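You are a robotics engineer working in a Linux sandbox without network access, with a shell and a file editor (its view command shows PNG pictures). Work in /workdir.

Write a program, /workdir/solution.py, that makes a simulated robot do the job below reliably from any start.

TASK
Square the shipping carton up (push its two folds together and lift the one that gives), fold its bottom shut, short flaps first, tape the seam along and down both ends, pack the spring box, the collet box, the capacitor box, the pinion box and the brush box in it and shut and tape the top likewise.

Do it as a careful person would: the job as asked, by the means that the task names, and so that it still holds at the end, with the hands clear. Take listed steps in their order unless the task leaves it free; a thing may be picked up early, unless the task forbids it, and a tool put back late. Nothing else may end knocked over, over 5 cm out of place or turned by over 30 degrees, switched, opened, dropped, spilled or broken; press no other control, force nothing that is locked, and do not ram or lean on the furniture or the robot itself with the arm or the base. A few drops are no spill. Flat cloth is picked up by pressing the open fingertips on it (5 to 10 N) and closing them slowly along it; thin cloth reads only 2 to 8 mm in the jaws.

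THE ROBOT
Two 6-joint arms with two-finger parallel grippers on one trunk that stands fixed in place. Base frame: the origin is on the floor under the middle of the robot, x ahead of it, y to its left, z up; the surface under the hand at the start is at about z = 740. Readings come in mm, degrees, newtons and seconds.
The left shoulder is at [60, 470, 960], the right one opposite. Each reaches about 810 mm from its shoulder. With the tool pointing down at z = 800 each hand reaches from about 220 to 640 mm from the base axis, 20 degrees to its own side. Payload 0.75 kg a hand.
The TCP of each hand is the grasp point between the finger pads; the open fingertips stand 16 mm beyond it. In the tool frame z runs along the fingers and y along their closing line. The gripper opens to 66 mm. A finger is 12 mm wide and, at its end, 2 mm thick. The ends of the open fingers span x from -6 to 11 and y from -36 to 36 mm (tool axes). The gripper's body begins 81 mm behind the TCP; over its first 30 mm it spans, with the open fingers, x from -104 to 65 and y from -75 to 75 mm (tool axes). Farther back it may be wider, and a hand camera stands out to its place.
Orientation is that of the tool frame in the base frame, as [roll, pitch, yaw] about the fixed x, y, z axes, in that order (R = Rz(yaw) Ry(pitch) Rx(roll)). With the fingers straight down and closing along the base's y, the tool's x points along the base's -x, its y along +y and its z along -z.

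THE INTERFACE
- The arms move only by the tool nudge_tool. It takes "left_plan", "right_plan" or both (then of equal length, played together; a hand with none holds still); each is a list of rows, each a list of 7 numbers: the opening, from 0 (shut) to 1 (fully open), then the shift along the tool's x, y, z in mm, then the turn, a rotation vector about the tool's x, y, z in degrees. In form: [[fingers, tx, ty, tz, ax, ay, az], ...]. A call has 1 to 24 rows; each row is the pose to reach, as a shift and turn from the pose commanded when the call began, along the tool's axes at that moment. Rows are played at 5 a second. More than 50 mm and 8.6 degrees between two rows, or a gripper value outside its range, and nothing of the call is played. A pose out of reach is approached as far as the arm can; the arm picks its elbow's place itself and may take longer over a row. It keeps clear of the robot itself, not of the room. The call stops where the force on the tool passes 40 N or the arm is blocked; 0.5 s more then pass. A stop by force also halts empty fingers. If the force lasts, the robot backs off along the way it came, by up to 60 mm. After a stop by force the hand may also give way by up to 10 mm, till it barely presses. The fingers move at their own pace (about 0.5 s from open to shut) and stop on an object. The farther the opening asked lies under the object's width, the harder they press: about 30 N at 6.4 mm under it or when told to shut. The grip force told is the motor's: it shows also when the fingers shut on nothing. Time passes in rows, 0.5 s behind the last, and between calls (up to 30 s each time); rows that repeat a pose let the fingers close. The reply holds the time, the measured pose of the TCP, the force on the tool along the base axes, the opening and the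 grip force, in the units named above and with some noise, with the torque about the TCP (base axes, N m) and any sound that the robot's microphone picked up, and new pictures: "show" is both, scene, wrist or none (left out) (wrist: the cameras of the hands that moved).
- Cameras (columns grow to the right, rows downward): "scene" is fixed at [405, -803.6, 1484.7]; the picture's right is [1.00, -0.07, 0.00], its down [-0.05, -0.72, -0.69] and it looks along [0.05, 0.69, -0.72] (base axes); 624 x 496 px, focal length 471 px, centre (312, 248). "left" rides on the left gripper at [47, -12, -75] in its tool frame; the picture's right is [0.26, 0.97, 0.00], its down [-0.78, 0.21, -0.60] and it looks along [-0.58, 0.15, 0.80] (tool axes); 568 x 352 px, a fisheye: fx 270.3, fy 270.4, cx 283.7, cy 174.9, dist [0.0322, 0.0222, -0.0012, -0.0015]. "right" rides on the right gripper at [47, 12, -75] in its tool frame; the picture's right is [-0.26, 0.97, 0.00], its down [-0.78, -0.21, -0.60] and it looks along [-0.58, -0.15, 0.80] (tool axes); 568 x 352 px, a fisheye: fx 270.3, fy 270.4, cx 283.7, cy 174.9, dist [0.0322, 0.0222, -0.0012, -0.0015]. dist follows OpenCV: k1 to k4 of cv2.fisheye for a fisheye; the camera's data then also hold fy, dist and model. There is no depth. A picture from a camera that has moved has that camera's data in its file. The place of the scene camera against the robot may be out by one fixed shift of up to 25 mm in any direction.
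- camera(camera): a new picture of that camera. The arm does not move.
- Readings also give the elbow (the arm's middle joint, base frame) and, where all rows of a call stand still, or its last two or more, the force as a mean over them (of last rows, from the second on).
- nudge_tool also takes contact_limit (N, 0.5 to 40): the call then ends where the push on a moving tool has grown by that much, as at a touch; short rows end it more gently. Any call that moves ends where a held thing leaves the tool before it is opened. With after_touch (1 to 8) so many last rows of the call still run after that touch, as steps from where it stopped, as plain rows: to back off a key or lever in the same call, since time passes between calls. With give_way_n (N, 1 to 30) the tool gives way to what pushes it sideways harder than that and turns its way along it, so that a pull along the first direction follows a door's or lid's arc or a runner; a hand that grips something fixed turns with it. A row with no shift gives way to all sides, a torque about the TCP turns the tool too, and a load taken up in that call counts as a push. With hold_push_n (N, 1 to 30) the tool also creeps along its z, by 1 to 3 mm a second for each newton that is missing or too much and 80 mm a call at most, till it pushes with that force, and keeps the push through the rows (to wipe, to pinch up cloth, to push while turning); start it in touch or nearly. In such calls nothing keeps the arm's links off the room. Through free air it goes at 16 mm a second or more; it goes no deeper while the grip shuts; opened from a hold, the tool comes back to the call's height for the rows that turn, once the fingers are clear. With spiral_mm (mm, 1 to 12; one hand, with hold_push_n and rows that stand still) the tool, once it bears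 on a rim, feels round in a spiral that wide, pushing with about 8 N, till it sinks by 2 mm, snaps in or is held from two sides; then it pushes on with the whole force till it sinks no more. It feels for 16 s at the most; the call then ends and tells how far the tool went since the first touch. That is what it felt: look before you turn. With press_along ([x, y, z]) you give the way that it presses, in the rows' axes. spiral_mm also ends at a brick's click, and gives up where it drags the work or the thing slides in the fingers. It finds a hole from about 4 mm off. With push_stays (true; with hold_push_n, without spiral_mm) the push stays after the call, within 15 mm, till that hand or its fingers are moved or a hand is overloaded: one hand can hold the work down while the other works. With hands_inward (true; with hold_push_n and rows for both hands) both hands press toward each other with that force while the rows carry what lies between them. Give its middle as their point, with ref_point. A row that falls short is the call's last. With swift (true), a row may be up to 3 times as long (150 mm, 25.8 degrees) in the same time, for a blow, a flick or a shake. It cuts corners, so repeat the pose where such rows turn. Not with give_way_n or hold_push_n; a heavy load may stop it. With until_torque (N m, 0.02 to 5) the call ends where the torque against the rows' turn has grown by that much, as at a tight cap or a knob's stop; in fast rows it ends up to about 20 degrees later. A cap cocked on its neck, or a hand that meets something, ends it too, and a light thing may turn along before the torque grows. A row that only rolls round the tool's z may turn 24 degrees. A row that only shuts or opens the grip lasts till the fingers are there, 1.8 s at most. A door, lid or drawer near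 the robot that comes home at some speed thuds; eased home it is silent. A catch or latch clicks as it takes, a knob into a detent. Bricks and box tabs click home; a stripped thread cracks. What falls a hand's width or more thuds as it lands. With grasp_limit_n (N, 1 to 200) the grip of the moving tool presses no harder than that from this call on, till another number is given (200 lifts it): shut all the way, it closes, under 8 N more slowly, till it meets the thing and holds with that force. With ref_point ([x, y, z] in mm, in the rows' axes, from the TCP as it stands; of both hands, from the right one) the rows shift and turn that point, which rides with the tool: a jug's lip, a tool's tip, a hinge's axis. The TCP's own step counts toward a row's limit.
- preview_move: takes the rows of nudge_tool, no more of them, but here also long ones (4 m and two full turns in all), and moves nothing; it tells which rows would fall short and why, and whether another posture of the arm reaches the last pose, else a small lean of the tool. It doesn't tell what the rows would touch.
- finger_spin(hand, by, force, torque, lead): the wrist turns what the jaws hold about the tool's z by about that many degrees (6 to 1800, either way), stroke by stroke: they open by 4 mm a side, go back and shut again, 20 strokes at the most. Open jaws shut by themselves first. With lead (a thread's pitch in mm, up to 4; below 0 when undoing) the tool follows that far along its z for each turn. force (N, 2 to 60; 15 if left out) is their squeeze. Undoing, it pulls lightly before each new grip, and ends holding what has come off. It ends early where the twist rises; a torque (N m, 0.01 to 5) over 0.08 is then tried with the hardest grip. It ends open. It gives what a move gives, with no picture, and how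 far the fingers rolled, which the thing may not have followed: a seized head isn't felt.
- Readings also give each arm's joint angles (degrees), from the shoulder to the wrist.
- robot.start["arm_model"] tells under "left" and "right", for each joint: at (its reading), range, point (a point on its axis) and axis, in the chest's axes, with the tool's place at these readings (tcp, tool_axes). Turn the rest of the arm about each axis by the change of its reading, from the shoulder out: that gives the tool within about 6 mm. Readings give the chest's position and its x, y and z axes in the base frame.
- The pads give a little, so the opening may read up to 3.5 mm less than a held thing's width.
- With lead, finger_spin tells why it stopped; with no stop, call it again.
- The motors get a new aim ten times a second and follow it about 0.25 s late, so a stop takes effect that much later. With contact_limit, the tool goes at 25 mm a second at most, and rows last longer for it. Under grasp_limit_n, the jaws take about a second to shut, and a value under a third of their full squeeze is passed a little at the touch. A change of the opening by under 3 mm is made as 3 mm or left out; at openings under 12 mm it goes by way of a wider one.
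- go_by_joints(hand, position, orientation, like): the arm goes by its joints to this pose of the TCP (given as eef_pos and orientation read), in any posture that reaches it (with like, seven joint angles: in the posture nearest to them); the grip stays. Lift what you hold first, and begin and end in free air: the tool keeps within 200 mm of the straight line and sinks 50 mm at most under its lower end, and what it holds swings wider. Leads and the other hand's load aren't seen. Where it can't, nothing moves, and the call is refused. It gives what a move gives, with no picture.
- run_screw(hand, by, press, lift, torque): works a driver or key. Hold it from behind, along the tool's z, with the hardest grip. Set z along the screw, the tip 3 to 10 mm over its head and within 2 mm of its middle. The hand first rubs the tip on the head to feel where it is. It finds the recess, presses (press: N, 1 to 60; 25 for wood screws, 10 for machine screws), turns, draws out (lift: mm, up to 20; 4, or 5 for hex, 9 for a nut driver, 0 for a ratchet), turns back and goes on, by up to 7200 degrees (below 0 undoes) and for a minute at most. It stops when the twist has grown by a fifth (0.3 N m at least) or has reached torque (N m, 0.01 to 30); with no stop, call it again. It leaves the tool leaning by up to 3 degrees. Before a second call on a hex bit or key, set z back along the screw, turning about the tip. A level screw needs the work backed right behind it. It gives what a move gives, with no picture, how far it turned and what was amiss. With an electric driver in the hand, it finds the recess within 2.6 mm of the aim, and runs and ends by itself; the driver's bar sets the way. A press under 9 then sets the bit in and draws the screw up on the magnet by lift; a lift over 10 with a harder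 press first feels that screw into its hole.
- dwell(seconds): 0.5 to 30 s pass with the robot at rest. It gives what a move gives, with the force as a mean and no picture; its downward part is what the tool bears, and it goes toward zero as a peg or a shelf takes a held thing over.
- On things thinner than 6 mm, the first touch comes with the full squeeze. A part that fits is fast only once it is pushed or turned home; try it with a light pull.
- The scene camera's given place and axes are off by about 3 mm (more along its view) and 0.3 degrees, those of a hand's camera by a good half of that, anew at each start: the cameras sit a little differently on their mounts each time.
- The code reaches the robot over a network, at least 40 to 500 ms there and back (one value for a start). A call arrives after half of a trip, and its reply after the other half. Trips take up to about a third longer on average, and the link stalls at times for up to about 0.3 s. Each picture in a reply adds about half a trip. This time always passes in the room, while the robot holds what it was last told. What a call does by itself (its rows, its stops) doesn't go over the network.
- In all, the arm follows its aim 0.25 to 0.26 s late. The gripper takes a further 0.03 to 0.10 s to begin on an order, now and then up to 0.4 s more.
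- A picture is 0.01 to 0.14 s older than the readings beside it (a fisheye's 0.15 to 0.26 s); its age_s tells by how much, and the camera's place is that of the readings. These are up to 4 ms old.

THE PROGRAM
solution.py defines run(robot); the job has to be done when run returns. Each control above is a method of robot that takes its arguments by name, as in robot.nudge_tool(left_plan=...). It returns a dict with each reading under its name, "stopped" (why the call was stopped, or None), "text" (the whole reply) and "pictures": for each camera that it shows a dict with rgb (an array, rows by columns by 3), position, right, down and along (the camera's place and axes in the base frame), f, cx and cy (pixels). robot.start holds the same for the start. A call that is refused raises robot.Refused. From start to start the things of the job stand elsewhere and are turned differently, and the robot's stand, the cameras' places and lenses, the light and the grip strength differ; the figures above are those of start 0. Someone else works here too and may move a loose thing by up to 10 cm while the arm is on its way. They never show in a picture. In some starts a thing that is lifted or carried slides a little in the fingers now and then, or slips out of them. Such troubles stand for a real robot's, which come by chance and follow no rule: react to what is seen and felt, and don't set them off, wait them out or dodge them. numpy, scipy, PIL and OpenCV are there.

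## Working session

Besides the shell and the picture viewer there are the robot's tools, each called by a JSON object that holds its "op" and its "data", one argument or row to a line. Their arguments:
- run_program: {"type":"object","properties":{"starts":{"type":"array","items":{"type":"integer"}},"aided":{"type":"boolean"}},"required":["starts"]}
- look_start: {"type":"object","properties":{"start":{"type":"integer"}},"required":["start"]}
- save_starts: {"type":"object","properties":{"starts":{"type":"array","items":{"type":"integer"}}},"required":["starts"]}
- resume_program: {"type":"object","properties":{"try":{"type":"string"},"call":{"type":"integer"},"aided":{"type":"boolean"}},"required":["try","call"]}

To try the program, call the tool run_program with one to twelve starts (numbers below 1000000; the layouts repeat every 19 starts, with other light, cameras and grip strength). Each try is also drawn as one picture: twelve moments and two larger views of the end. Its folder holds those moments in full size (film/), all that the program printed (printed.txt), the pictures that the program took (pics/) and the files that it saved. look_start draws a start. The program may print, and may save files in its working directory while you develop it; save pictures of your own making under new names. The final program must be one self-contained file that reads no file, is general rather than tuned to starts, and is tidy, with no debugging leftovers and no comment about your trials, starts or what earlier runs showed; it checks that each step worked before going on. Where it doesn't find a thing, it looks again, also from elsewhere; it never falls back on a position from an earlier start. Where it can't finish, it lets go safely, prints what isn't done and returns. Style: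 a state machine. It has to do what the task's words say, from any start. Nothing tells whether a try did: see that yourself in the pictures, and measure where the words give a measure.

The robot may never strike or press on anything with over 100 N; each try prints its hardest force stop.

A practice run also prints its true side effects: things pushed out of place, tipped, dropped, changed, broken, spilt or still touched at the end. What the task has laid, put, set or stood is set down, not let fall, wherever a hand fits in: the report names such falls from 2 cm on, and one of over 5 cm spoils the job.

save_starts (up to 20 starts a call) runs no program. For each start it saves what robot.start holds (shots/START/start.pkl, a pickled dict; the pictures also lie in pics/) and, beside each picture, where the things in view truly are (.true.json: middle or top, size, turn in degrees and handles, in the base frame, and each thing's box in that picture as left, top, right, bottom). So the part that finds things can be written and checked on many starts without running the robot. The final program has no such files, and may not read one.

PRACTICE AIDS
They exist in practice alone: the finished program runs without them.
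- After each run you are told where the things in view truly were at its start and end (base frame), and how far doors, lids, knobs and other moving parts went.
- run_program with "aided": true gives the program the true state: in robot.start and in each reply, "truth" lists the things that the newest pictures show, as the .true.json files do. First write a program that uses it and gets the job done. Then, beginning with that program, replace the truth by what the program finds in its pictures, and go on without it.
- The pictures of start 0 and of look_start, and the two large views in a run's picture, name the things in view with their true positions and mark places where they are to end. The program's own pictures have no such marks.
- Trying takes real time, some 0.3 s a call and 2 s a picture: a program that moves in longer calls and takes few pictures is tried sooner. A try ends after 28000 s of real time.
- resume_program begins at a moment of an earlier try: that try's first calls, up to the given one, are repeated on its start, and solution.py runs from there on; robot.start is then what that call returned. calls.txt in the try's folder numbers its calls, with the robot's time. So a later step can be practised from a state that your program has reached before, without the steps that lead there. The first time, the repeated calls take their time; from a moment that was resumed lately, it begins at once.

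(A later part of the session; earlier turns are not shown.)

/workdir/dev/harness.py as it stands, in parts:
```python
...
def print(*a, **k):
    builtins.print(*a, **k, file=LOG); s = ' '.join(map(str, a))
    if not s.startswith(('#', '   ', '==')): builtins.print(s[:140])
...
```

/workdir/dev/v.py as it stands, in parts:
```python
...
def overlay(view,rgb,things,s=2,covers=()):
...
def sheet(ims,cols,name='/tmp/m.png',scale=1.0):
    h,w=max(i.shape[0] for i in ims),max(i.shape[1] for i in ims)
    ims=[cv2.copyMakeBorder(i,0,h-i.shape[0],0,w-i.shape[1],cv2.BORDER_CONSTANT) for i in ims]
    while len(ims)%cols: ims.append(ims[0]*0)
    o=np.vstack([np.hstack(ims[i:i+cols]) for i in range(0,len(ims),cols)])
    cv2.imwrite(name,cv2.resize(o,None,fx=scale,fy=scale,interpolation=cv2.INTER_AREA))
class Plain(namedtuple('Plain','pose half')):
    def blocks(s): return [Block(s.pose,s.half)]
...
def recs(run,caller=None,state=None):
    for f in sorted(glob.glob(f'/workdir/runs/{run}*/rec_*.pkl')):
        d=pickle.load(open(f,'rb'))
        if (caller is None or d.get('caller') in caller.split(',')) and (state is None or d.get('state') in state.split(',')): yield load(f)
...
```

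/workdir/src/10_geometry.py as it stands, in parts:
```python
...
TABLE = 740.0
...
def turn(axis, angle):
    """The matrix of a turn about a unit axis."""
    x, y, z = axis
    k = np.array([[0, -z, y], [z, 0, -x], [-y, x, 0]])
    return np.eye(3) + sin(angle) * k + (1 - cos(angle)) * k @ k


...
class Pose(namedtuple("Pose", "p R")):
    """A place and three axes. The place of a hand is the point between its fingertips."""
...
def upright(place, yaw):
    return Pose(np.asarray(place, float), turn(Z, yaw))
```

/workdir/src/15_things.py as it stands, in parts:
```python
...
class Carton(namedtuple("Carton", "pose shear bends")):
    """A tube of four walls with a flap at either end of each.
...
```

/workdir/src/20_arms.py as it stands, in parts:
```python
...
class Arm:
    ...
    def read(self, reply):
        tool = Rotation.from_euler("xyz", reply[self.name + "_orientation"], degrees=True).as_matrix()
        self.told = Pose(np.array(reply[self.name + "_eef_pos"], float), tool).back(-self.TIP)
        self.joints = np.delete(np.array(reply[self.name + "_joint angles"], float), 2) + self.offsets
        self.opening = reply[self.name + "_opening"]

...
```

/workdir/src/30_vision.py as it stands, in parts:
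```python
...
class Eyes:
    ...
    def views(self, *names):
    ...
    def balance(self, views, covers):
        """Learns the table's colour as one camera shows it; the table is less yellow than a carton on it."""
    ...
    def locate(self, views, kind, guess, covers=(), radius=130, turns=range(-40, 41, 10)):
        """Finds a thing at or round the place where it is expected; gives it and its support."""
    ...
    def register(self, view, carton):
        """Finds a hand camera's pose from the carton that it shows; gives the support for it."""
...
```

```bash
cd /workdir; cat src/30_vision.py
```

```text
# ---------------------------------------------------------------- pictures

def ramp(value, low, high):
    return np.clip((value - low) / (high - low), 0, 1)


def cast(blocks, origin, rays):
    """For each ray, the distance to the first block that it meets, that block's number and the normal there."""
    turns = np.array([block.pose.R for block in blocks], np.float32)
    starts = np.array([block.pose.local(origin) for block in blocks], np.float32)[:, :, None]
    halves = np.array([block.half for block in blocks], np.float32)[:, :, None]
    inverse = 1 / (turns.transpose(0, 2, 1) @ rays.T.astype(np.float32) + np.float32(1e-9))
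    middle, spread = -starts * inverse, halves * np.abs(inverse)
    enter = (middle - spread).max(1)
    enter[(enter > (middle + spread).min(1)) | (enter < 0)] = 1e6
    first, each = enter.argmin(0), np.arange(len(rays))
    return enter[first, each], first, turns[first, :, (middle - spread)[first, :, each].argmax(1)]


class View:
    """A picture, its camera, and the maps of colour that tell the things apart.

    The camera lies off its given pose by a shift and a turn `x`, which are known to within `spread`.
    """

    HUES = {"brush": (6, 0.22), "pinion": (45, 0.33), "spring": (84, 0.24), "collet": (146, 0.1), "capacitor": (232, 0.1),
            "handle": (6, 0.22), "tape": (62, 0.42)}
    FINGER = np.array([[8, -1, 2], [8, 5, 2], [31, -1, -58], [31, 26, -58], [33, -1, -80], [33, 38, -80]], float)

    def __init__(self, name, picture, correction, arms):
        self.name = name
        given = Pose(np.array(picture["position"], float), axes(picture["along"], np.array(picture["right"], float)))
        self.pose = self.given = correction @ given
        self.x, self.spread = np.zeros(6), np.repeat((0.7, 0.07) if name == "scene" else (1.5, 0.35), 3)
        self.focal = np.array([picture["f"], picture.get("fy", picture["f"])], float)
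        self.centre = np.array([picture["cx"], picture["cy"]], float) - 0.5
        self.warp = None if picture.get("dist") is None else np.r_[1, picture["dist"]][::-1]
        rgb = np.asarray(picture["rgb"], np.float32)
        self.size = np.array(rgb.shape[1::-1])
        red, green, blue = np.log(cv2.GaussianBlur(rgb, (0, 0), 0.7) + 12).transpose(2, 0, 1)
        self.light, self.chroma = (red + green + blue) / 3, np.dstack([red - green, green - blue])
        self.clear = self.unhidden(arms)
        self.table, self.tints = np.array([0.18, 0.15]), {}

    def make(self, x):
        return Pose(self.given.p + x[:3], from_vector(x[3:]) @ self.given.R)

    def adjust(self, x):
        self.x, self.pose = x, self.make(x)

    def project(self, points, pose=None):
        local = (pose or self.pose).local(points)
        if self.warp is None:
            return self.centre + self.focal * local[..., :2] / np.maximum(local[..., 2:], 1)
        radius = np.hypot(local[..., :1], local[..., 1:2]) + 1e-9
        angle = np.arctan2(radius, local[..., 2:])
        return self.centre + self.focal * local[..., :2] / radius * angle * np.polyval(self.warp, np.minimum(angle, 1.5) ** 2)

    def rays(self, pixels):
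        flat = (pixels - self.centre) / self.focal
        radius = np.hypot(flat[:, :1], flat[:, 1:]) + 1e-9
        angle = np.arctan(radius)
        for _ in range(0 if self.warp is None else 5):
            angle = radius / np.polyval(self.warp, np.minimum(angle, 1.5) ** 2)
        return np.hstack([flat / radius * np.sin(angle), np.cos(angle)]) @ self.pose.R.T

    def unhidden(self, arms):
        """1 where no part of the robot is in the picture."""
        clear = np.ones(self.size[::-1], np.float32)
        for arm in arms:
            if arm.name == self.name:
                for side in (1, -1):
                    corners = (self.FINGER + Y * arm.opening / 2) * [1, side, 1]
                    corners = arm.pose.at(np.vstack([corners, corners * [-1, 1, 1]]))
                    points = np.linspace(corners[:, None], corners, 6).reshape(-1, 3)
                    cv2.fillConvexPoly(clear, cv2.convexHull(self.project(points).astype(np.int32)), 0)
                continue
            for *place, radius in arm.balls(arm.joints, laden=False):
                if self.pose.local(place)[2] > radius:
                    pixel = self.project(place)
                    cv2.circle(clear, pixel.astype(int), int(self.focal[0] * (radius + 6) / self.pose.local(place)[2]), 0, -1)
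        return clear

    def at(self, image, pixels, beyond=cv2.BORDER_REPLICATE):
        pixels = np.asarray(pixels, np.float32)
        return cv2.remap(image, pixels.reshape(-1, *pixels.shape[-2:]), None, cv2.INTER_LINEAR,
                         borderMode=beyond).reshape(pixels.shape[:-1] + image.shape[2:])

    def shows(self, pixels):
        return self.at(self.clear, pixels, cv2.BORDER_CONSTANT) > 0.99

    def table_chroma(self, covers):
        """The chroma at places on the table that look bare."""
        points = np.array(list(itertools.product(range(380, 620, 10), range(-600, 330, 10), [TABLE])))
        pixels = self.project(points)
        bare = self.shows(pixels)
        if covers:
            bare &= cast([Block(block.pose, block.half + 15) for block in covers], self.pose.p, self.rays(pixels))[0] > 1e5
        chroma = self.at(self.chroma, pixels)[bare]
        return chroma[(chroma.min(1) > 0.06) & (chroma.max(1) < 0.45)]

    def tint(self, kind):
        """How much each pixel has the colour of a kind of thing: 0 for not at all, 1 or more for plainly."""
        if kind not in self.tints:
            chroma = self.chroma - self.table
            if kind == "carton":
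                tint = ramp(chroma @ [-0.5, 1], 0.01, 0.13) * ramp(chroma[..., 0], -0.4, -0.25)
            elif kind == "gun":
                tint = np.maximum(self.tint("handle"), self.tint("tape hue"))
            elif kind in BOXES:
                tint = np.maximum(self.tint(kind + " hue"), self.tint("glare"))
            elif kind in ("table", "glare"):
                unlike = np.linalg.norm(chroma, axis=2)
                light = self.light - np.median(self.light[unlike <= max(0.05, unlike.min())])
                if kind == "table":
                    tint = ramp(unlike, 0.12, 0.06) * ramp(light, -0.8, -0.5)
                else:
                    tint = ramp(unlike, 0.07, 0.15) * ramp(light, 0, 0.15)
            else:
                hue, least = self.HUES[kind.split()[0]]
                a, b = (chroma + [0.17, 0.13]).transpose(2, 0, 1)
                off_hue = np.abs(wrap(np.degrees(np.arctan2(b, a)) - hue))
                tint = 3 * ramp(np.hypot(a, b), least, least + 0.48) * ramp(off_hue, 26, 16)
                tint = cv2.morphologyEx(tint, cv2.MORPH_CLOSE, np.ones((3, 3)))
            self.tints[kind] = tint.astype(np.float32)
        return self.tints[kind]


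# ---------------------------------------------------------------- fitting shapes to pictures

Edges = namedtuple("Edges", "block local pixel normal outline")


def places(blocks, number, local):
    origins, turns = np.array([block.pose.p for block in blocks]), np.array([block.pose.R * block.half for block in blocks])
    return origins[number] + np.einsum("nij,nj->ni", turns[number], local)


def edge_points(blocks, spacing):
    """Points on all edges: the block's number, the place as a share of its half size and the edge's direction."""
    rows = []
    for (number, block), axis in itertools.product(enumerate(blocks), range(3)):
        count = int(2 * block.half[axis] / spacing)
        along = np.outer((2 * np.arange(count) + 1) / max(count, 1) - 1, np.eye(3)[axis])
        for a, b in itertools.product((1, -1), repeat=2):
            local = along + [(0, a, b), (a, 0, b), (a, b, 0)][axis]
            rows.append(np.column_stack([np.full(count, number), local, np.tile(block.pose.R[:, axis], (count, 1))]))
    rows = np.vstack(rows)
    return rows[:, 0].astype(int), rows[:, 1:4], rows[:, 4:]


def edges_in(view, kind, blocks, covers=(), masked=True):
    """The points where a view should show a thing's outline, with the normal outward, or a carton's inner edges."""
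    number, local, direction = edge_points(blocks, 9 if kind == "carton" else 5)
    points = places(blocks, number, local)
    pixel = view.project(points)
    keep = np.flatnonzero(view.shows(pixel) if masked else view.pose.local(points)[:, 2] > 0)
    depth = cast(blocks + list(covers), view.pose.p, view.rays(pixel[keep]))[0]
    keep = keep[depth > np.linalg.norm(points[keep] - view.pose.p, axis=1) - 2]
    tangent = view.project(points[keep] + direction[keep]) - pixel[keep]
    normal = tangent[:, ::-1] * [1, -1] / (np.linalg.norm(tangent, axis=1, keepdims=True) + 1e-9)
    beside = pixel[keep] + np.array([-3.5, -0.7, 0.7, 3.5])[:, None, None] * normal
    depth, _, face = cast(blocks, view.pose.p, view.rays(beside.reshape(-1, 2)))
    depth, face = depth.reshape(4, len(keep)), face.reshape(4, len(keep), 3)
    hit = depth < 1e5
    outline = (hit[0] == hit[1]) & (hit[2] == hit[3]) & (hit[1] != hit[2])
    inner = hit.all(0) & ((np.abs((face[0] * face[3]).sum(1)) < 0.87) | (np.abs(depth[1] - depth[2]) > 25))
    useful = outline | inner & (kind == "carton")
    normal[hit[3] & outline] *= -1
    return Edges(number[keep][useful], local[keep][useful], pixel[keep][useful], normal[useful], outline[useful])


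def contrasts(view, kind, edges, reach):
    """How strongly the picture shows each edge at each whole offset along its normal; brightly lit card has little colour."""
    if not len(edges.block):
        return np.zeros((0, 2 * reach + 1))
    across = np.arange(-reach - 3, reach + 4)[:, None] * edges.normal[:, None]
    along = np.array([-1.5, 0, 1.5])[:, None, None, None] * (edges.normal[:, None, ::-1] * [1, -1])
    pixels = edges.pixel[:, None] + across + along

    def drop(image, weights):
        return ndimage.correlate1d(view.at(image, pixels).mean(0), weights, axis=1)[:, 3:-3]

    step = [0.25, 0.35, 0.4, 0, -0.4, -0.35, -0.25]
    outline = np.maximum(drop(view.tint(kind), step), 0.7 * ramp(drop(view.light, step), 0.1, 0.45) if kind == "carton" else 0)
    inner = np.tanh(np.abs(drop(view.light, [0.1, 0.35, 0.55, 0, -0.55, -0.35, -0.1])) / 0.25)
    shown = ndimage.minimum_filter1d(view.shows(pixels[1]), 5, axis=1)[:, 3:-3]
    return np.where(edges.outline[:, None], outline, 0.8 * inner) * shown


def evidence(views, kind, thing, covers=()):
    """For each point on a thing's edges: its block, whether it is on the outline, and whether its view confirms it."""
    blocks = thing.blocks()
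    edges = [edges_in(view, kind, blocks, covers) for view in views]
    confirmed = [contrasts(view, kind, found, 2).max(1) > 0.3 for view, found in zip(views, edges)]
    return np.concatenate([e.block for e in edges]), np.concatenate([e.outline for e in edges]), np.concatenate(confirmed)


def support(views, kind, thing, covers=()):
    """The share of a thing's outline that the views confirm. A scrap counts for little, the gun's handle for half."""
    block, outline, confirmed = evidence(views, kind, thing, covers)
    parts = [outline & (block == 0), outline & (block > 0)] if kind == "gun" else [outline]
    return np.mean([confirmed[part].sum() / (part.sum() + 5) for part in parts])


def merit(views, carton, covers):
    """How many of the pictures' edges a carton explains, less those that it claims in vain."""
    edges = [edges_in(view, "carton", carton.blocks(), covers) for view in views]
    return sum((np.minimum(contrasts(view, "carton", found, 3).max(1), 0.8) - 0.35) @ np.where(found.outline, 1, 0.5)
               for view, found in zip(views, edges))


def slid(thing, x):
    """The thing shifted over the table by the first two numbers and turned by the third."""
    return thing.moved(thing.pose.turned(Z, x[2]) + [x[0], x[1], 0])


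def fit(views, kind, make, spread, reaches, covers=()):
    """Adjusts a thing and the cameras till its edges lie on those in the pictures.

    `make` builds the thing from numbers that are 0 to within `spread`; edges are sought within `reaches` pixels.
    """
    count = len(spread)
    spread = np.concatenate([spread] + [view.spread for view in views])
    x = np.concatenate([np.zeros(count)] + [view.x for view in views])
    for reach in reaches:
        shapes = [make(x[:count] + step).blocks() for step in np.vstack([np.zeros(count), 0.1 * np.eye(count)])]
        slopes, misses, weights = [], [], []
        for index, view in enumerate(views):
            edges = edges_in(view, kind, shapes[0], covers)
            points = [places(shape, edges.block, edges.local) for shape in shapes]
            moved = [view.project(p) for p in points[1:]]
            moved += [view.project(points[0], view.make(view.x + step)) for step in 0.1 * np.eye(6)]
            slope = np.zeros((len(edges.block), len(x)))
            slope[:, np.r_[:count, count + 6 * index + np.arange(6)]] = ((moved - edges.pixel) * edges.normal).sum(2).T / 0.1
            offsets, seen = np.arange(-reach, reach + 1), contrasts(view, kind, edges, reach)
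            best = (np.minimum(seen, 0.8 + 0.2 * seen) * np.exp(-(offsets / reach) ** 2)).argmax(1)
            strength = seen[np.arange(len(best)), best]
            peak = np.maximum(seen - 0.5 * strength[:, None], 0) * (np.abs(offsets - offsets[best, None]) <= 2)
            slopes.append(slope)
            misses.append(peak @ offsets / (peak.sum(1) + 1e-9))
            weights.append(ramp(strength, 0.15, 0.6) * np.where(edges.outline, 1, 0.5))
        slopes, misses, weights = np.vstack(slopes), np.concatenate(misses), np.concatenate(weights)
        change, scale = np.zeros(len(x)), max(reach / 4, 0.8)
        for tolerance in (2 * scale, scale, scale):
            trusted = slopes.T * weights / (1 + ((misses - slopes @ change) / tolerance) ** 2) / (1.5 * scale) ** 2
            change = np.linalg.solve(trusted @ slopes + np.diag(spread ** -2), trusted @ misses - x / spread ** 2)
        x = x + change
        for view, part in zip(views, x[count:].reshape(-1, 6)):
            view.adjust(part)
    return make(x[:count])


def search(views, kind, thing, radius, turns, count=3):
    """Slides and turns a thing over the table; gives it at the few places where its outline suits the views best."""
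    stride = 12 if kind == "carton" else 7
    steps = np.arange(-radius, radius + 1, stride)
    shifts = np.array(list(itertools.product(steps, steps, [0])), float)
    scores, turned = np.zeros((len(turns), len(shifts))), [thing.moved(thing.pose.turned(Z, angle)) for angle in turns]
    for view in views:
        blur = np.clip(0.6 * stride * view.focal[0] / norm(thing.pose.p - view.pose.p), 1.5, 7)
        tint = cv2.GaussianBlur(np.minimum(view.tint(kind), 1), (0, 0), blur)
        for score, option in zip(scores, turned):
            blocks = option.blocks()
            edges = edges_in(view, kind, blocks, masked=False)
            some = np.flatnonzero(edges.outline)[::edges.outline.sum() // 50 + 1]
            if len(some):
                pixels = view.project(places(blocks, edges.block[some], edges.local[some]) + shifts[:, None])
                inside, outside = (view.at(tint, pixels + side * 1.3 * blur * edges.normal[some]) for side in (-1, 1))
                score += ((inside - outside) * view.shows(pixels)).mean(1)
    found = []
    for _ in range(count):
        angle, place = np.unravel_index(scores.argmax(), scores.shape)
        found.append(turned[angle].moved(turned[angle].pose + shifts[place]))
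        scores[np.ix_(np.abs(np.array(turns) - turns[angle]) < 20, np.linalg.norm(shifts - shifts[place], axis=1) < 30)] = -9
    return found


def spots(views, kind, height, covers=()):
    """Where patches of a thing's colour lie if they are at that height and not part of a cover, the largest first."""
    found = []
    for view in views:
        _, _, stats, centres = cv2.connectedComponentsWithStats((view.tint(kind + " hue") * view.clear > 0.6).astype(np.uint8))
        rays = view.rays(centres[1:])
        distances = (height - view.pose.p[2]) / np.minimum(rays[:, 2], -0.01)
        bare = cast(covers, view.pose.p, rays)[0] > distances if covers else 1
        found += zip(bare * stats[1:, 4] * (distances / view.focal[0]) ** 2, view.pose.p + distances[:, None] * rays)
    chosen, reach = [], 720 if kind in BOXES else 850
    for area, place in sorted(found, key=lambda spot: -spot[0]):
        if area > 250 and 180 < place[0] < reach and -850 < place[1] < 550 and all(norm(place - other) > 25 for other in chosen):
            chosen.append(place)
    return chosen


class Eyes:
    """Takes pictures and finds the things in them."""

    SURE, PLAIN, FAINT = 0.9, 0.8, 0.6

    def __init__(self, rig):
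        self.rig = rig
        self.arms = {arm.name: arm for arm in rig.arms}
        self.scene_place = np.array(rig.robot.start["pictures"]["scene"]["position"], float)
        self.scene_correction = upright(np.zeros(3), 0)
        self.table = {name: np.array([0.18, 0.15]) for name in ("scene", "left", "right")}

    def views(self, *names):
        views = []
        for name in names:
            picture = self.rig.call("camera", camera=name)["pictures"][name]
            view = View(name, picture, self.arms[name].correction if name in self.arms else self.scene_correction, self.rig.arms)
            view.table = self.table[name]
            views.append(view)
        return views

    def balance(self, views, covers):
        """Learns the table's colour as one camera shows it; the table is less yellow than a carton on it."""
        chroma = np.vstack([view.table_chroma(covers) for view in views])
        if len(chroma) > 100:
            yellow = chroma @ [-0.5, 1]
            self.table[views[0].name] = np.median(chroma[yellow <= np.percentile(yellow, 80 if covers else 55)], 0)
        for view in views:
            view.table, view.tints = self.table[view.name], {}

    def refine(self, views, kind, guess, covers=(), reaches=(14, 10, 7, 5, 3, 3)):
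        """Fits a thing that rests on the table, starting from a guess; gives it and its support."""
        spread, free = [25, 25, 12], []
        if kind == "carton" and guess.shear > 10:
            free = [flap for flap in range(4) if guess.bends[flap] != 90]
            spread += [0.7 if 90 in guess.bends else 12] + [4 if guess.lying else 15] * len(free)

        def make(x):
            thing = slid(guess, x)
            if len(x) > 3:
                bends = np.array(guess.bends)
                bends[free] += x[4:]
                thing = Carton(thing.pose, guess.shear + x[3], tuple(bends))
                thing = thing.settled() if thing.lying else thing
            return thing

        starts = [view.x for view in views]
        thing = fit(views, kind, make, spread, reaches, covers)
        share = support(views, kind, thing, covers)
        for view, start in zip(views, starts):
            view.adjust(start)
        return thing, share

    def locate(self, views, kind, guess, covers=(), radius=130, turns=range(-40, 41, 10)):
        """Finds a thing at or round the place where it is expected; gives it and its support."""
        best = self.refine(views, kind, guess, covers)
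        for option in search(views, kind, guess, radius, turns) if best[1] < self.SURE else []:
            best = max(best, self.refine(views, kind, option, covers), key=lambda result: result[1])
            if best[1] >= self.SURE:
                break
        return best

    def carton(self, views, guesses, covers):
        """Finds the carton as the guess that suits the views best, trying every bend of each flap; gives it and its support."""
        def worth(carton):
            surprise = min(ramp(np.abs(np.subtract(carton.bends, guess.bends)), 6, 30).sum() for guess in guesses)
            return merit(views, carton, covers) - 6 * surprise

        def swept(carton):
            for flap in (1, 3, 0, 2) if carton.shear > 14 and not carton.lying else ():
                if carton.bends[flap] != 90 and (flap % 2 or max(carton.bends[1:4:2]) < 35):
                    bends = np.arange(-92.0, 61 if flap % 2 else 101, 8)
                    carton = max([carton] + [carton.bent([flap], bend) for bend in bends], key=worth)
            return self.refine(views, "carton", carton, covers, (7, 5, 3, 3))

        results = [swept(self.refine(views, "carton", guess, covers)[0]) for guess in guesses]
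        for guess in guesses:
            if max(results, key=lambda result: worth(result[0]))[1] < self.PLAIN:
                results.append(swept(self.locate(views, "carton", guess, covers)[0]))
        return max(results, key=lambda result: worth(result[0]))

    def free_places(self, views, covers):
        """Places for a box: well inside the table's front and left edges, and clear of what is neither table nor known."""
        grid = np.mgrid[150:680:5, -450:600:5, TABLE:TABLE + 1].transpose(3, 1, 2, 0)[0]
        points, covers = grid.reshape(-1, 3), [Block(block.pose, block.half + 6) for block in covers]
        votes, steps, options = np.full(len(points), -0.05), np.arange(-800, 900, 5), []
        for view in views:
            pixels = view.project(points)
            bare = cast(covers, view.pose.p, view.rays(pixels))[0] > 1e5
            votes += (view.at(view.tint("table"), pixels) - 0.5) * view.shows(pixels) * bare
        for yaw in range(-24, 25, 2):
            outward = (points @ turn(Z, yaw))[:, :2] * [-1, 1]
            totals = np.histogram2d(*outward.T, steps, weights=votes * (points[:, 0] < 600))[0].cumsum(0).cumsum(1)
            corner = steps[1:][list(np.unravel_index(totals.argmax(), totals.shape))]
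            options.append((totals.max(), (corner - outward).min(1).reshape(grid.shape[:2])))
        depth = max(options, key=lambda option: option[0])[1]
        unknown = ndimage.binary_opening((votes.reshape(depth.shape) < -0.25) & (depth > 15), np.ones((5, 5)))
        free = (depth > 42) & ~ndimage.binary_dilation(unknown, np.hypot(*np.mgrid[-70:71:5, -70:71:5]) <= 70)
        return grid[::3, ::3][free[::3, ::3] & (grid[::3, ::3, 0] < 600)]

    def tape_is_whole(self, views, carton, depth):
        """Whether a band more orange than the card beside it runs along the seam and so far down both ends."""
        lid = fit(views, "carton", partial(slid, carton), [8, 8, 4], (10, 7, 5, 3, 3)).lid
        end, across = Carton.LENGTH / 2 + Carton.BOARD, np.outer([-58, -50, -42, -10, 0, 10, 42, 50, 58], Y)
        path = [(x * X, Z) for x in range(-100, 101, 20)]
        path += [(side * end * X - z * Z, side * X) for side in (1, -1) for z in range(10, depth + 1, 20)]
        verdicts = []
        for place, normal in path:
            points, surpluses = lid.at(place + across), []
            for view in views:
                pixels = view.project(points)
                if unit(view.pose.p - lid.at(place)) @ lid.R @ normal > 0.2 and view.shows(pixels).all():
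                    orange = view.at(view.chroma, pixels).sum(1)
                    surpluses.append(np.median(orange[3:6]) - np.median(np.delete(orange, [3, 4, 5])))
            verdicts += [max(surpluses) > 0.1] if surpluses else []
        return all(verdicts) and len(verdicts) > 0.75 * len(path)

    def find(self, views, kind, shapes, covers):
        """Finds the gun or a box by its colour, as one of its shapes; gives it and its support, less for a half-hidden box."""
        best = None, 0.0
        colour, radius, turns = ("tape", 63, range(-180, 180, 12)) if kind == "gun" else (kind, 21, range(0, 180, 15))
        for shape in shapes:
            patches = spots(views, colour, shape.pose.p[2], covers)
            for place in [place for place in patches if all(gap(block, place) > 5 for block in covers)][:8]:
                for option in search(views, kind, shape.moved(Pose(place, shape.pose.R)), radius, turns, 2):
                    thing, share = self.refine(views, kind, option, covers, (7, 5, 3, 3))
                    hidden = 0 if kind == "gun" else min((~view.shows(view.project(thing.footprint()))).sum() for view in views)
                    best = max(best, (thing, share - 0.15 * (hidden + (shape is not shapes[0]))), key=lambda result: result[1])
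                if best[1] >= self.SURE:
                    return best
            if best[1] >= self.PLAIN:
                break
        return best

    def register(self, view, carton):
        """Finds a hand camera's pose from the carton that it shows; gives the support for it."""
        view.spread, results = np.repeat([15, 4.0], 3), []
        for right, down in itertools.product((0, 5, -5), repeat=2):
            view.adjust(np.r_[0, 0, 0, view.given.R @ [right, down, 0]])
            fit([view], "carton", lambda x: carton, [], (32, 28, 20, 14, 10, 7, 5, 3, 3))
            results.append((view.x, support([view], "carton", carton)))
            if results[-1][1] > self.PLAIN:
                break
        x, share = max(results, key=lambda result: result[1])
        view.adjust(x)
        return share

    def calibrate(self, scene, carton, shots, least):
        """Finds the errors of the scene camera and of the arms from views of the flat carton: {arm: [(joints, view)]}."""
        scene.spread = np.array([0.1, 0.1, 12, 0.15, 0.15, 0.05])
        carton = fit([scene], "carton", partial(slid, carton), [25, 25, 12], (7, 5, 3, 3))
        for arm, taken in shots.items():
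            self.balance([view for _, view in taken], carton.blocks())
        shots = {arm: [shot for shot in taken if self.register(shot[1], carton) > least] for arm, taken in shots.items()}
        if min(len(taken) for taken in shots.values()) < 4:
            raise Setback("the hand cameras do not show the carton well")
        spread = np.r_[12, 12, np.tile([1, 0.7, 0.8, 2.5, 2.5, 3, 4, 4, 3], 2)]

        def misses(x):
            rows = [x / spread]
            for (arm, taken), errors in zip(shots.items(), x[2:].reshape(2, 9)):
                for joints, view in taken:
                    camera = (arm.forward(joints + errors[:6]) + errors[6:]) @ arm.forward(joints).inverse() @ view.given
                    error = camera @ view.pose.inverse()
                    rows += [(error.at(carton.pose.p) - carton.pose.p - [x[0], x[1], 0]) / 1.5, to_vector(error.R) / 0.5]
            return np.concatenate(rows)

        x = optimize.least_squares(misses, np.zeros(len(spread)), loss="soft_l1", f_scale=2).x
        for arm, errors in zip(shots, x[2:].reshape(2, 9)):
            arm.calibrate(errors[:6], errors[6:])
        shift = np.r_[x[:2], 0]
        self.scene_correction = (scene.pose + shift) @ scene.given.inverse() @ self.scene_correction
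        return carton.moved(carton.pose + shift)

    def held_gun(self, views, hold, covers):
        """The hand's pose in the frame of the gun that it holds, and the support for it."""
        hand, starts, results = self.arms["right"].pose, [view.x for view in views], []
        for pivot in (0, 14, -14, 28):
            def make(x):
                return Gun(hand @ Pose(x[:3], from_vector(x[3:] + pivot * Y)) @ hold.inverse())

            gun = fit(views, "gun", make, [6, 0.5, 6, 0.3, 10, 0.3], (20, 14, 10, 7, 5, 3, 3), covers)
            results.append((gun.pose.inverse() @ hand, support(views, "gun", gun, covers)))
            for view, start in zip(views, starts):
                view.adjust(start)
            if results[-1][1] > self.PLAIN:
                break
        return max(results, key=lambda result: result[1])
```

```bash
cd /workdir; grep -n "CALIBRATION" -A4 src/40_job.py | head -30; sed -n '/def survey/,/^    def seek/p' src/40_job.py | head -80; sed -n '/def check_tape/,/^    def /p' src/40_job.py
```

```text
190:    CALIBRATION = [(400, 150, 1120, 0), (300, 100, 1000, 50), (300, 100, 1000, -50), (430, 60, 1050, 110), (430, 60, 1050, -110)]
191-
192-    def peer(self, arm, place, target, roll=0.0):
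193-        self.rig.begin(arm, {0: [arm.within_reach(peering(np.array(place, float), target, roll))]}, 1.0)
194-
--
209:            for x, y, z, roll in self.CALIBRATION:
210-                self.peer(arm, (x, -125 - side * (y + 125), z + 15 * again), carton.pose.p + 50 * Y * (side < 0), roll)
211-                shots[arm].append((arm.joints, eyes.views(arm.name)[0]))
212-            self.park(arm)
213-        if astray(eyes.locate(eyes.views("scene"), "carton", carton)[0], carton, 6, 2):
    def survey(self):
        """Finds the flat carton, and the errors of cameras and arms from how the hands see it."""
        rig, eyes, again = self.rig, self.eyes, self.tries["survey"] - 1
        for arm in rig.arms:
            rig.travel(arm, self.PARKED + [-20 * (again % 3), 0, -15 * (again % 2), 0, 0, 0], grip=1.0)
        scene, = eyes.views("scene")
        eyes.balance([scene], ())
        flat = Carton(upright([460, -220, TABLE + 6.6], -80) @ Pose(np.zeros(3), turn(X, 90)), 2.0, (0.0,) * 8)
        carton, share = eyes.locate([scene], "carton", flat, radius=240, turns=range(-48, 49, 8))
        if share < eyes.FAINT:
            raise Setback("the flat carton is not in sight")
        eyes.balance([scene], carton.blocks())
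        shots = {arm: [] for arm in rig.arms}
        for arm, side in self.sides.items():
            for x, y, z, roll in self.CALIBRATION:
                self.peer(arm, (x, -125 - side * (y + 125), z + 15 * again), carton.pose.p + 50 * Y * (side < 0), roll)
                shots[arm].append((arm.joints, eyes.views(arm.name)[0]))
            self.park(arm)
        if astray(eyes.locate(eyes.views("scene"), "carton", carton)[0], carton, 6, 2):
            raise Setback("the carton has moved")
        self.carton = eyes.calibrate(scene, carton, shots, eyes.PLAIN - 0.12 * min(again, 2))

    def seek(self):
    def check_tape(self):
        """Looks whether the tape runs all along the seam and down both ends; if not, from lower down too, as it may glare."""
        shut, views, self.fresh_tape = self.carton.bent(range(4), 90.0), [], False
        for left, right in (([-300, 90, 200], [225, -160, 165]), ([-270, 130, 130], [215, -170, 100])):
            self.peer(self.left, shut.lid.at(left), shut.lid.at([-80, 0, 0]))
            self.peer(self.right, shut.lid.at(right), shut.lid.at([95, 0, 0]))
            views += self.eyes.views("scene", "left", "right")
            if self.eyes.tape_is_whole(views, shut, 50 if self.tries["check_tape"] < 3 else 30):
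                self.carton, self.taped = shut, self.taped + 1
                return self.tries.clear()
        self.expect()
        raise Setback("the tape is not whole")

    def note(self, what):
```

```bash
cd /workdir; cat > /tmp/a.py <<'E'
exec(open('/workdir/dev/v.py').read())
R=list(recs('136_start2110'))
print(len(R))
ims=[]
for r in R[:12]:
    v=r.views[0]
    ims.append(np.ascontiguousarray(v.rgb[:,:,::-1]))
sheet(ims,4,scale=0.6)
E
python /tmp/a.py
```

```text
60
```

View /tmp/m.png

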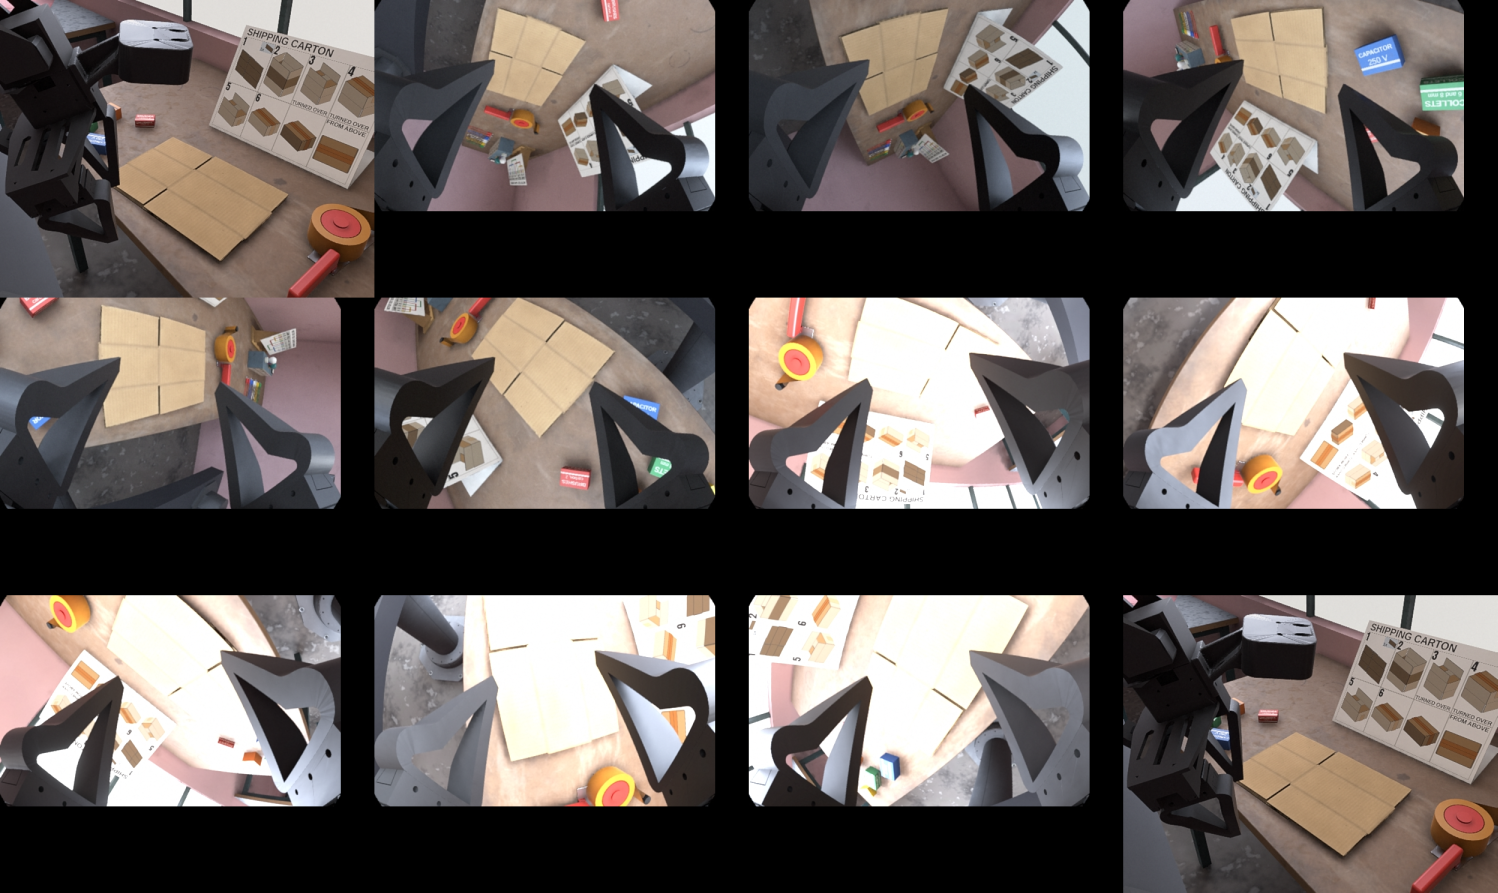

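```bash
cd /workdir; cat > /tmp/a.py <<'E'
exec(open('/workdir/dev/v.py').read())
R=list(recs('136_start2110'))
r0=R[0]; E=r0.E; E.table={n:np.array([0.18,0.15]) for n in('scene','left','right')}
sc=r0.views[0]
flat = Carton(upright([460, -220, TABLE + 6.6], -80) @ Pose(np.zeros(3), turn(X, 90)), 2.0, (0.0,) * 8)
E.balance([sc],())
c,s=E.locate([sc],'carton',flat,radius=240,turns=range(-48,49,8)); print(s)
ims=[]
for k in (0,1):
    vs=[r.views[0] for r in R[12*k+6:12*k+11]]
    E.balance(vs,c.blocks()); print(E.table)
    for v in vs:
        s=E.register(v,c); print(round(s,2),v.x)
        ims.append(overlay(v,v.rgb,[('carton',c)],s=1))
sheet(ims[:6],3,scale=1)
E
python /tmp/a.py
```

```text
0.952755905511811
{'scene': array([0.2, 0.1], dtype=float32), 'left': array([0.2, 0.1]), 'right': array([0.1, 0.1], dtype=float32)}
0.51 [ 7.5  2.8  2.3  1.4  3.  -1.1]
0.37 [ 19.7  10.1 -20.2  -2.7   1.5  -1.9]
0.32 [ 17.1   7.2 -23.2  -3.9   3.4  -4.5]
0.47 [ 6.2  3.8 -3.  -0.   1.2 -0.9]
0.33 [ 0.2 -1.7 -6.9 -1.1  2.3 -2.3]
{'scene': array([0.2, 0.1], dtype=float32), 'left': array([0.2, 0.1]), 'right': array([0.1, 0.1], dtype=float32)}
0.54 [ 6.9  2.8  1.   1.5  2.9 -0.6]
0.37 [ 23.7  11.3 -20.4  -2.5   2.3  -1.9]
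0.23 [ 4.6 -8.3 -5.7 -4.5  1.7 -6.1]
0.51 [ 2.7  2.4  1.7  0.7  0.3 -0.5]
0.49 [ 1.1 -6.3 -7.2  0.1  2.5 -2.5]
```

View /tmp/m.png

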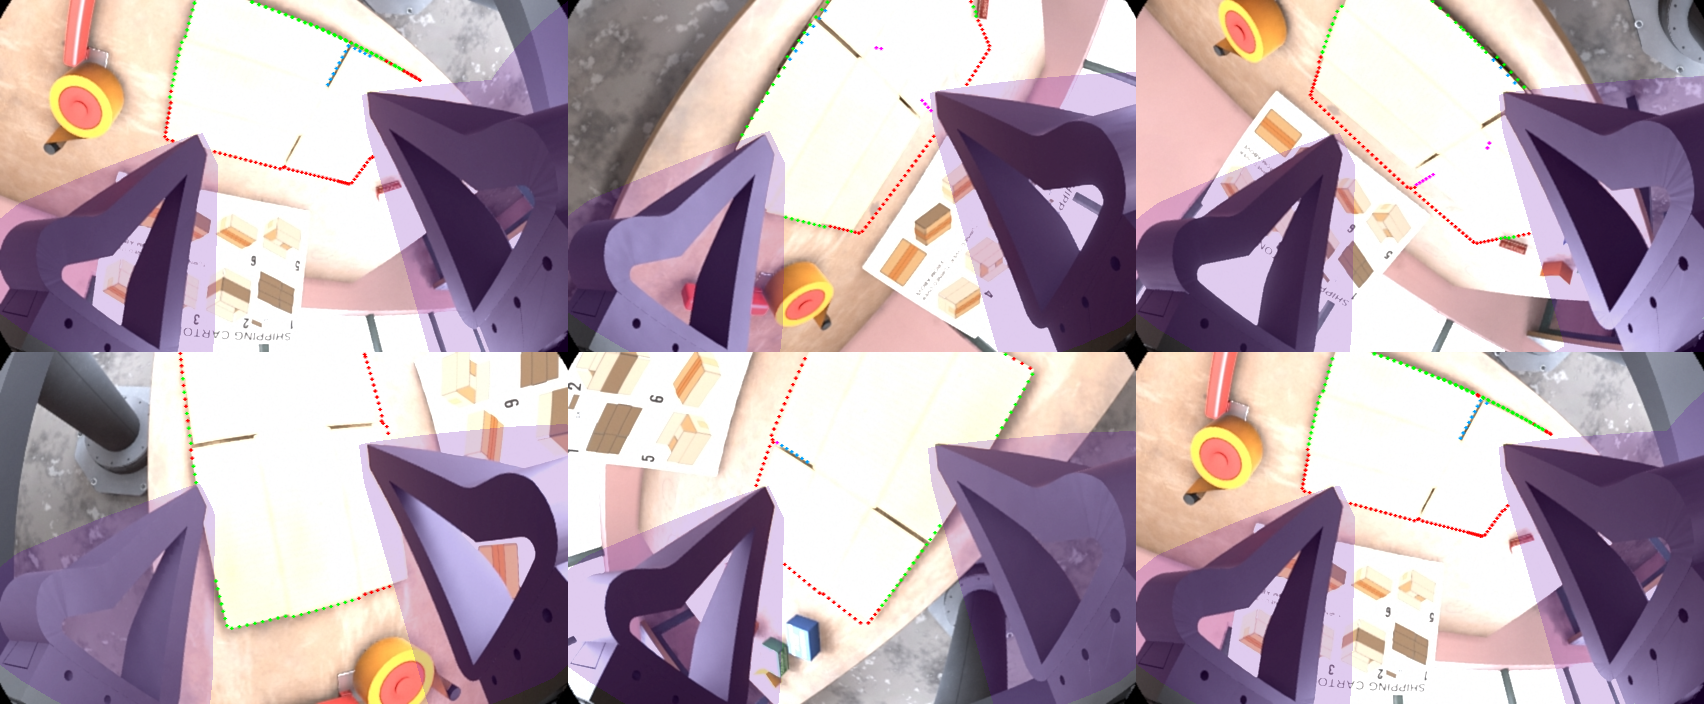

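```bash
cd /workdir; cat > /tmp/a.py <<'E'
exec(open('/workdir/dev/v.py').read())
R=list(recs('136_start2110'))
for n,(y,x0,x1) in ((6,(100,155,185)),(9,(150,195,225)),(10,(160,185,215))):
    print(R[n].views[0].rgb[y,x0:x1:3].tolist())
print(R[6].views[0].rgb[140:175:3,250].tolist())
print(R[9].views[0].rgb[40,355:390:3].tolist())
R=list(recs('136_start2126',caller='check_tape'))
print(len(R))
ims=[np.ascontiguousarray(v.rgb[:,:,::-1]) for r in R[:2] for v in r.views]
sheet(ims,3,scale=0.9)
E
python /tmp/a.py
```

```text
[[255, 246, 220], [255, 235, 210], [253, 223, 198], [249, 214, 190], [227, 192, 170], [219, 189, 162], [255, 255, 233], [253, 253, 240], [255, 255, 247], [255, 254, 249]]
[[144, 144, 152], [142, 143, 150], [143, 143, 150], [172, 166, 159], [255, 255, 250], [254, 254, 254], [255, 255, 254], [255, 254, 254], [255, 255, 253], [255, 255, 254]]
[[67, 54, 49], [66, 54, 48], [66, 54, 48], [66, 53, 48], [68, 56, 48], [70, 55, 49], [67, 51, 41], [255, 255, 237], [255, 255, 254], [255, 255, 255]]
[[255, 254, 255], [255, 255, 255], [255, 255, 254], [254, 254, 253], [255, 255, 255], [254, 254, 254], [255, 255, 250], [255, 255, 237], [255, 255, 241], [255, 255, 240], [254, 253, 234], [255, 255, 234]]
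[[254, 255, 255], [255, 255, 255], [254, 255, 254], [255, 255, 255], [255, 255, 254], [254, 254, 255], [255, 255, 255], [255, 255, 255], [255, 255, 255], [255, 255, 255], [255, 255, 255], [255, 255, 255]]
10
```

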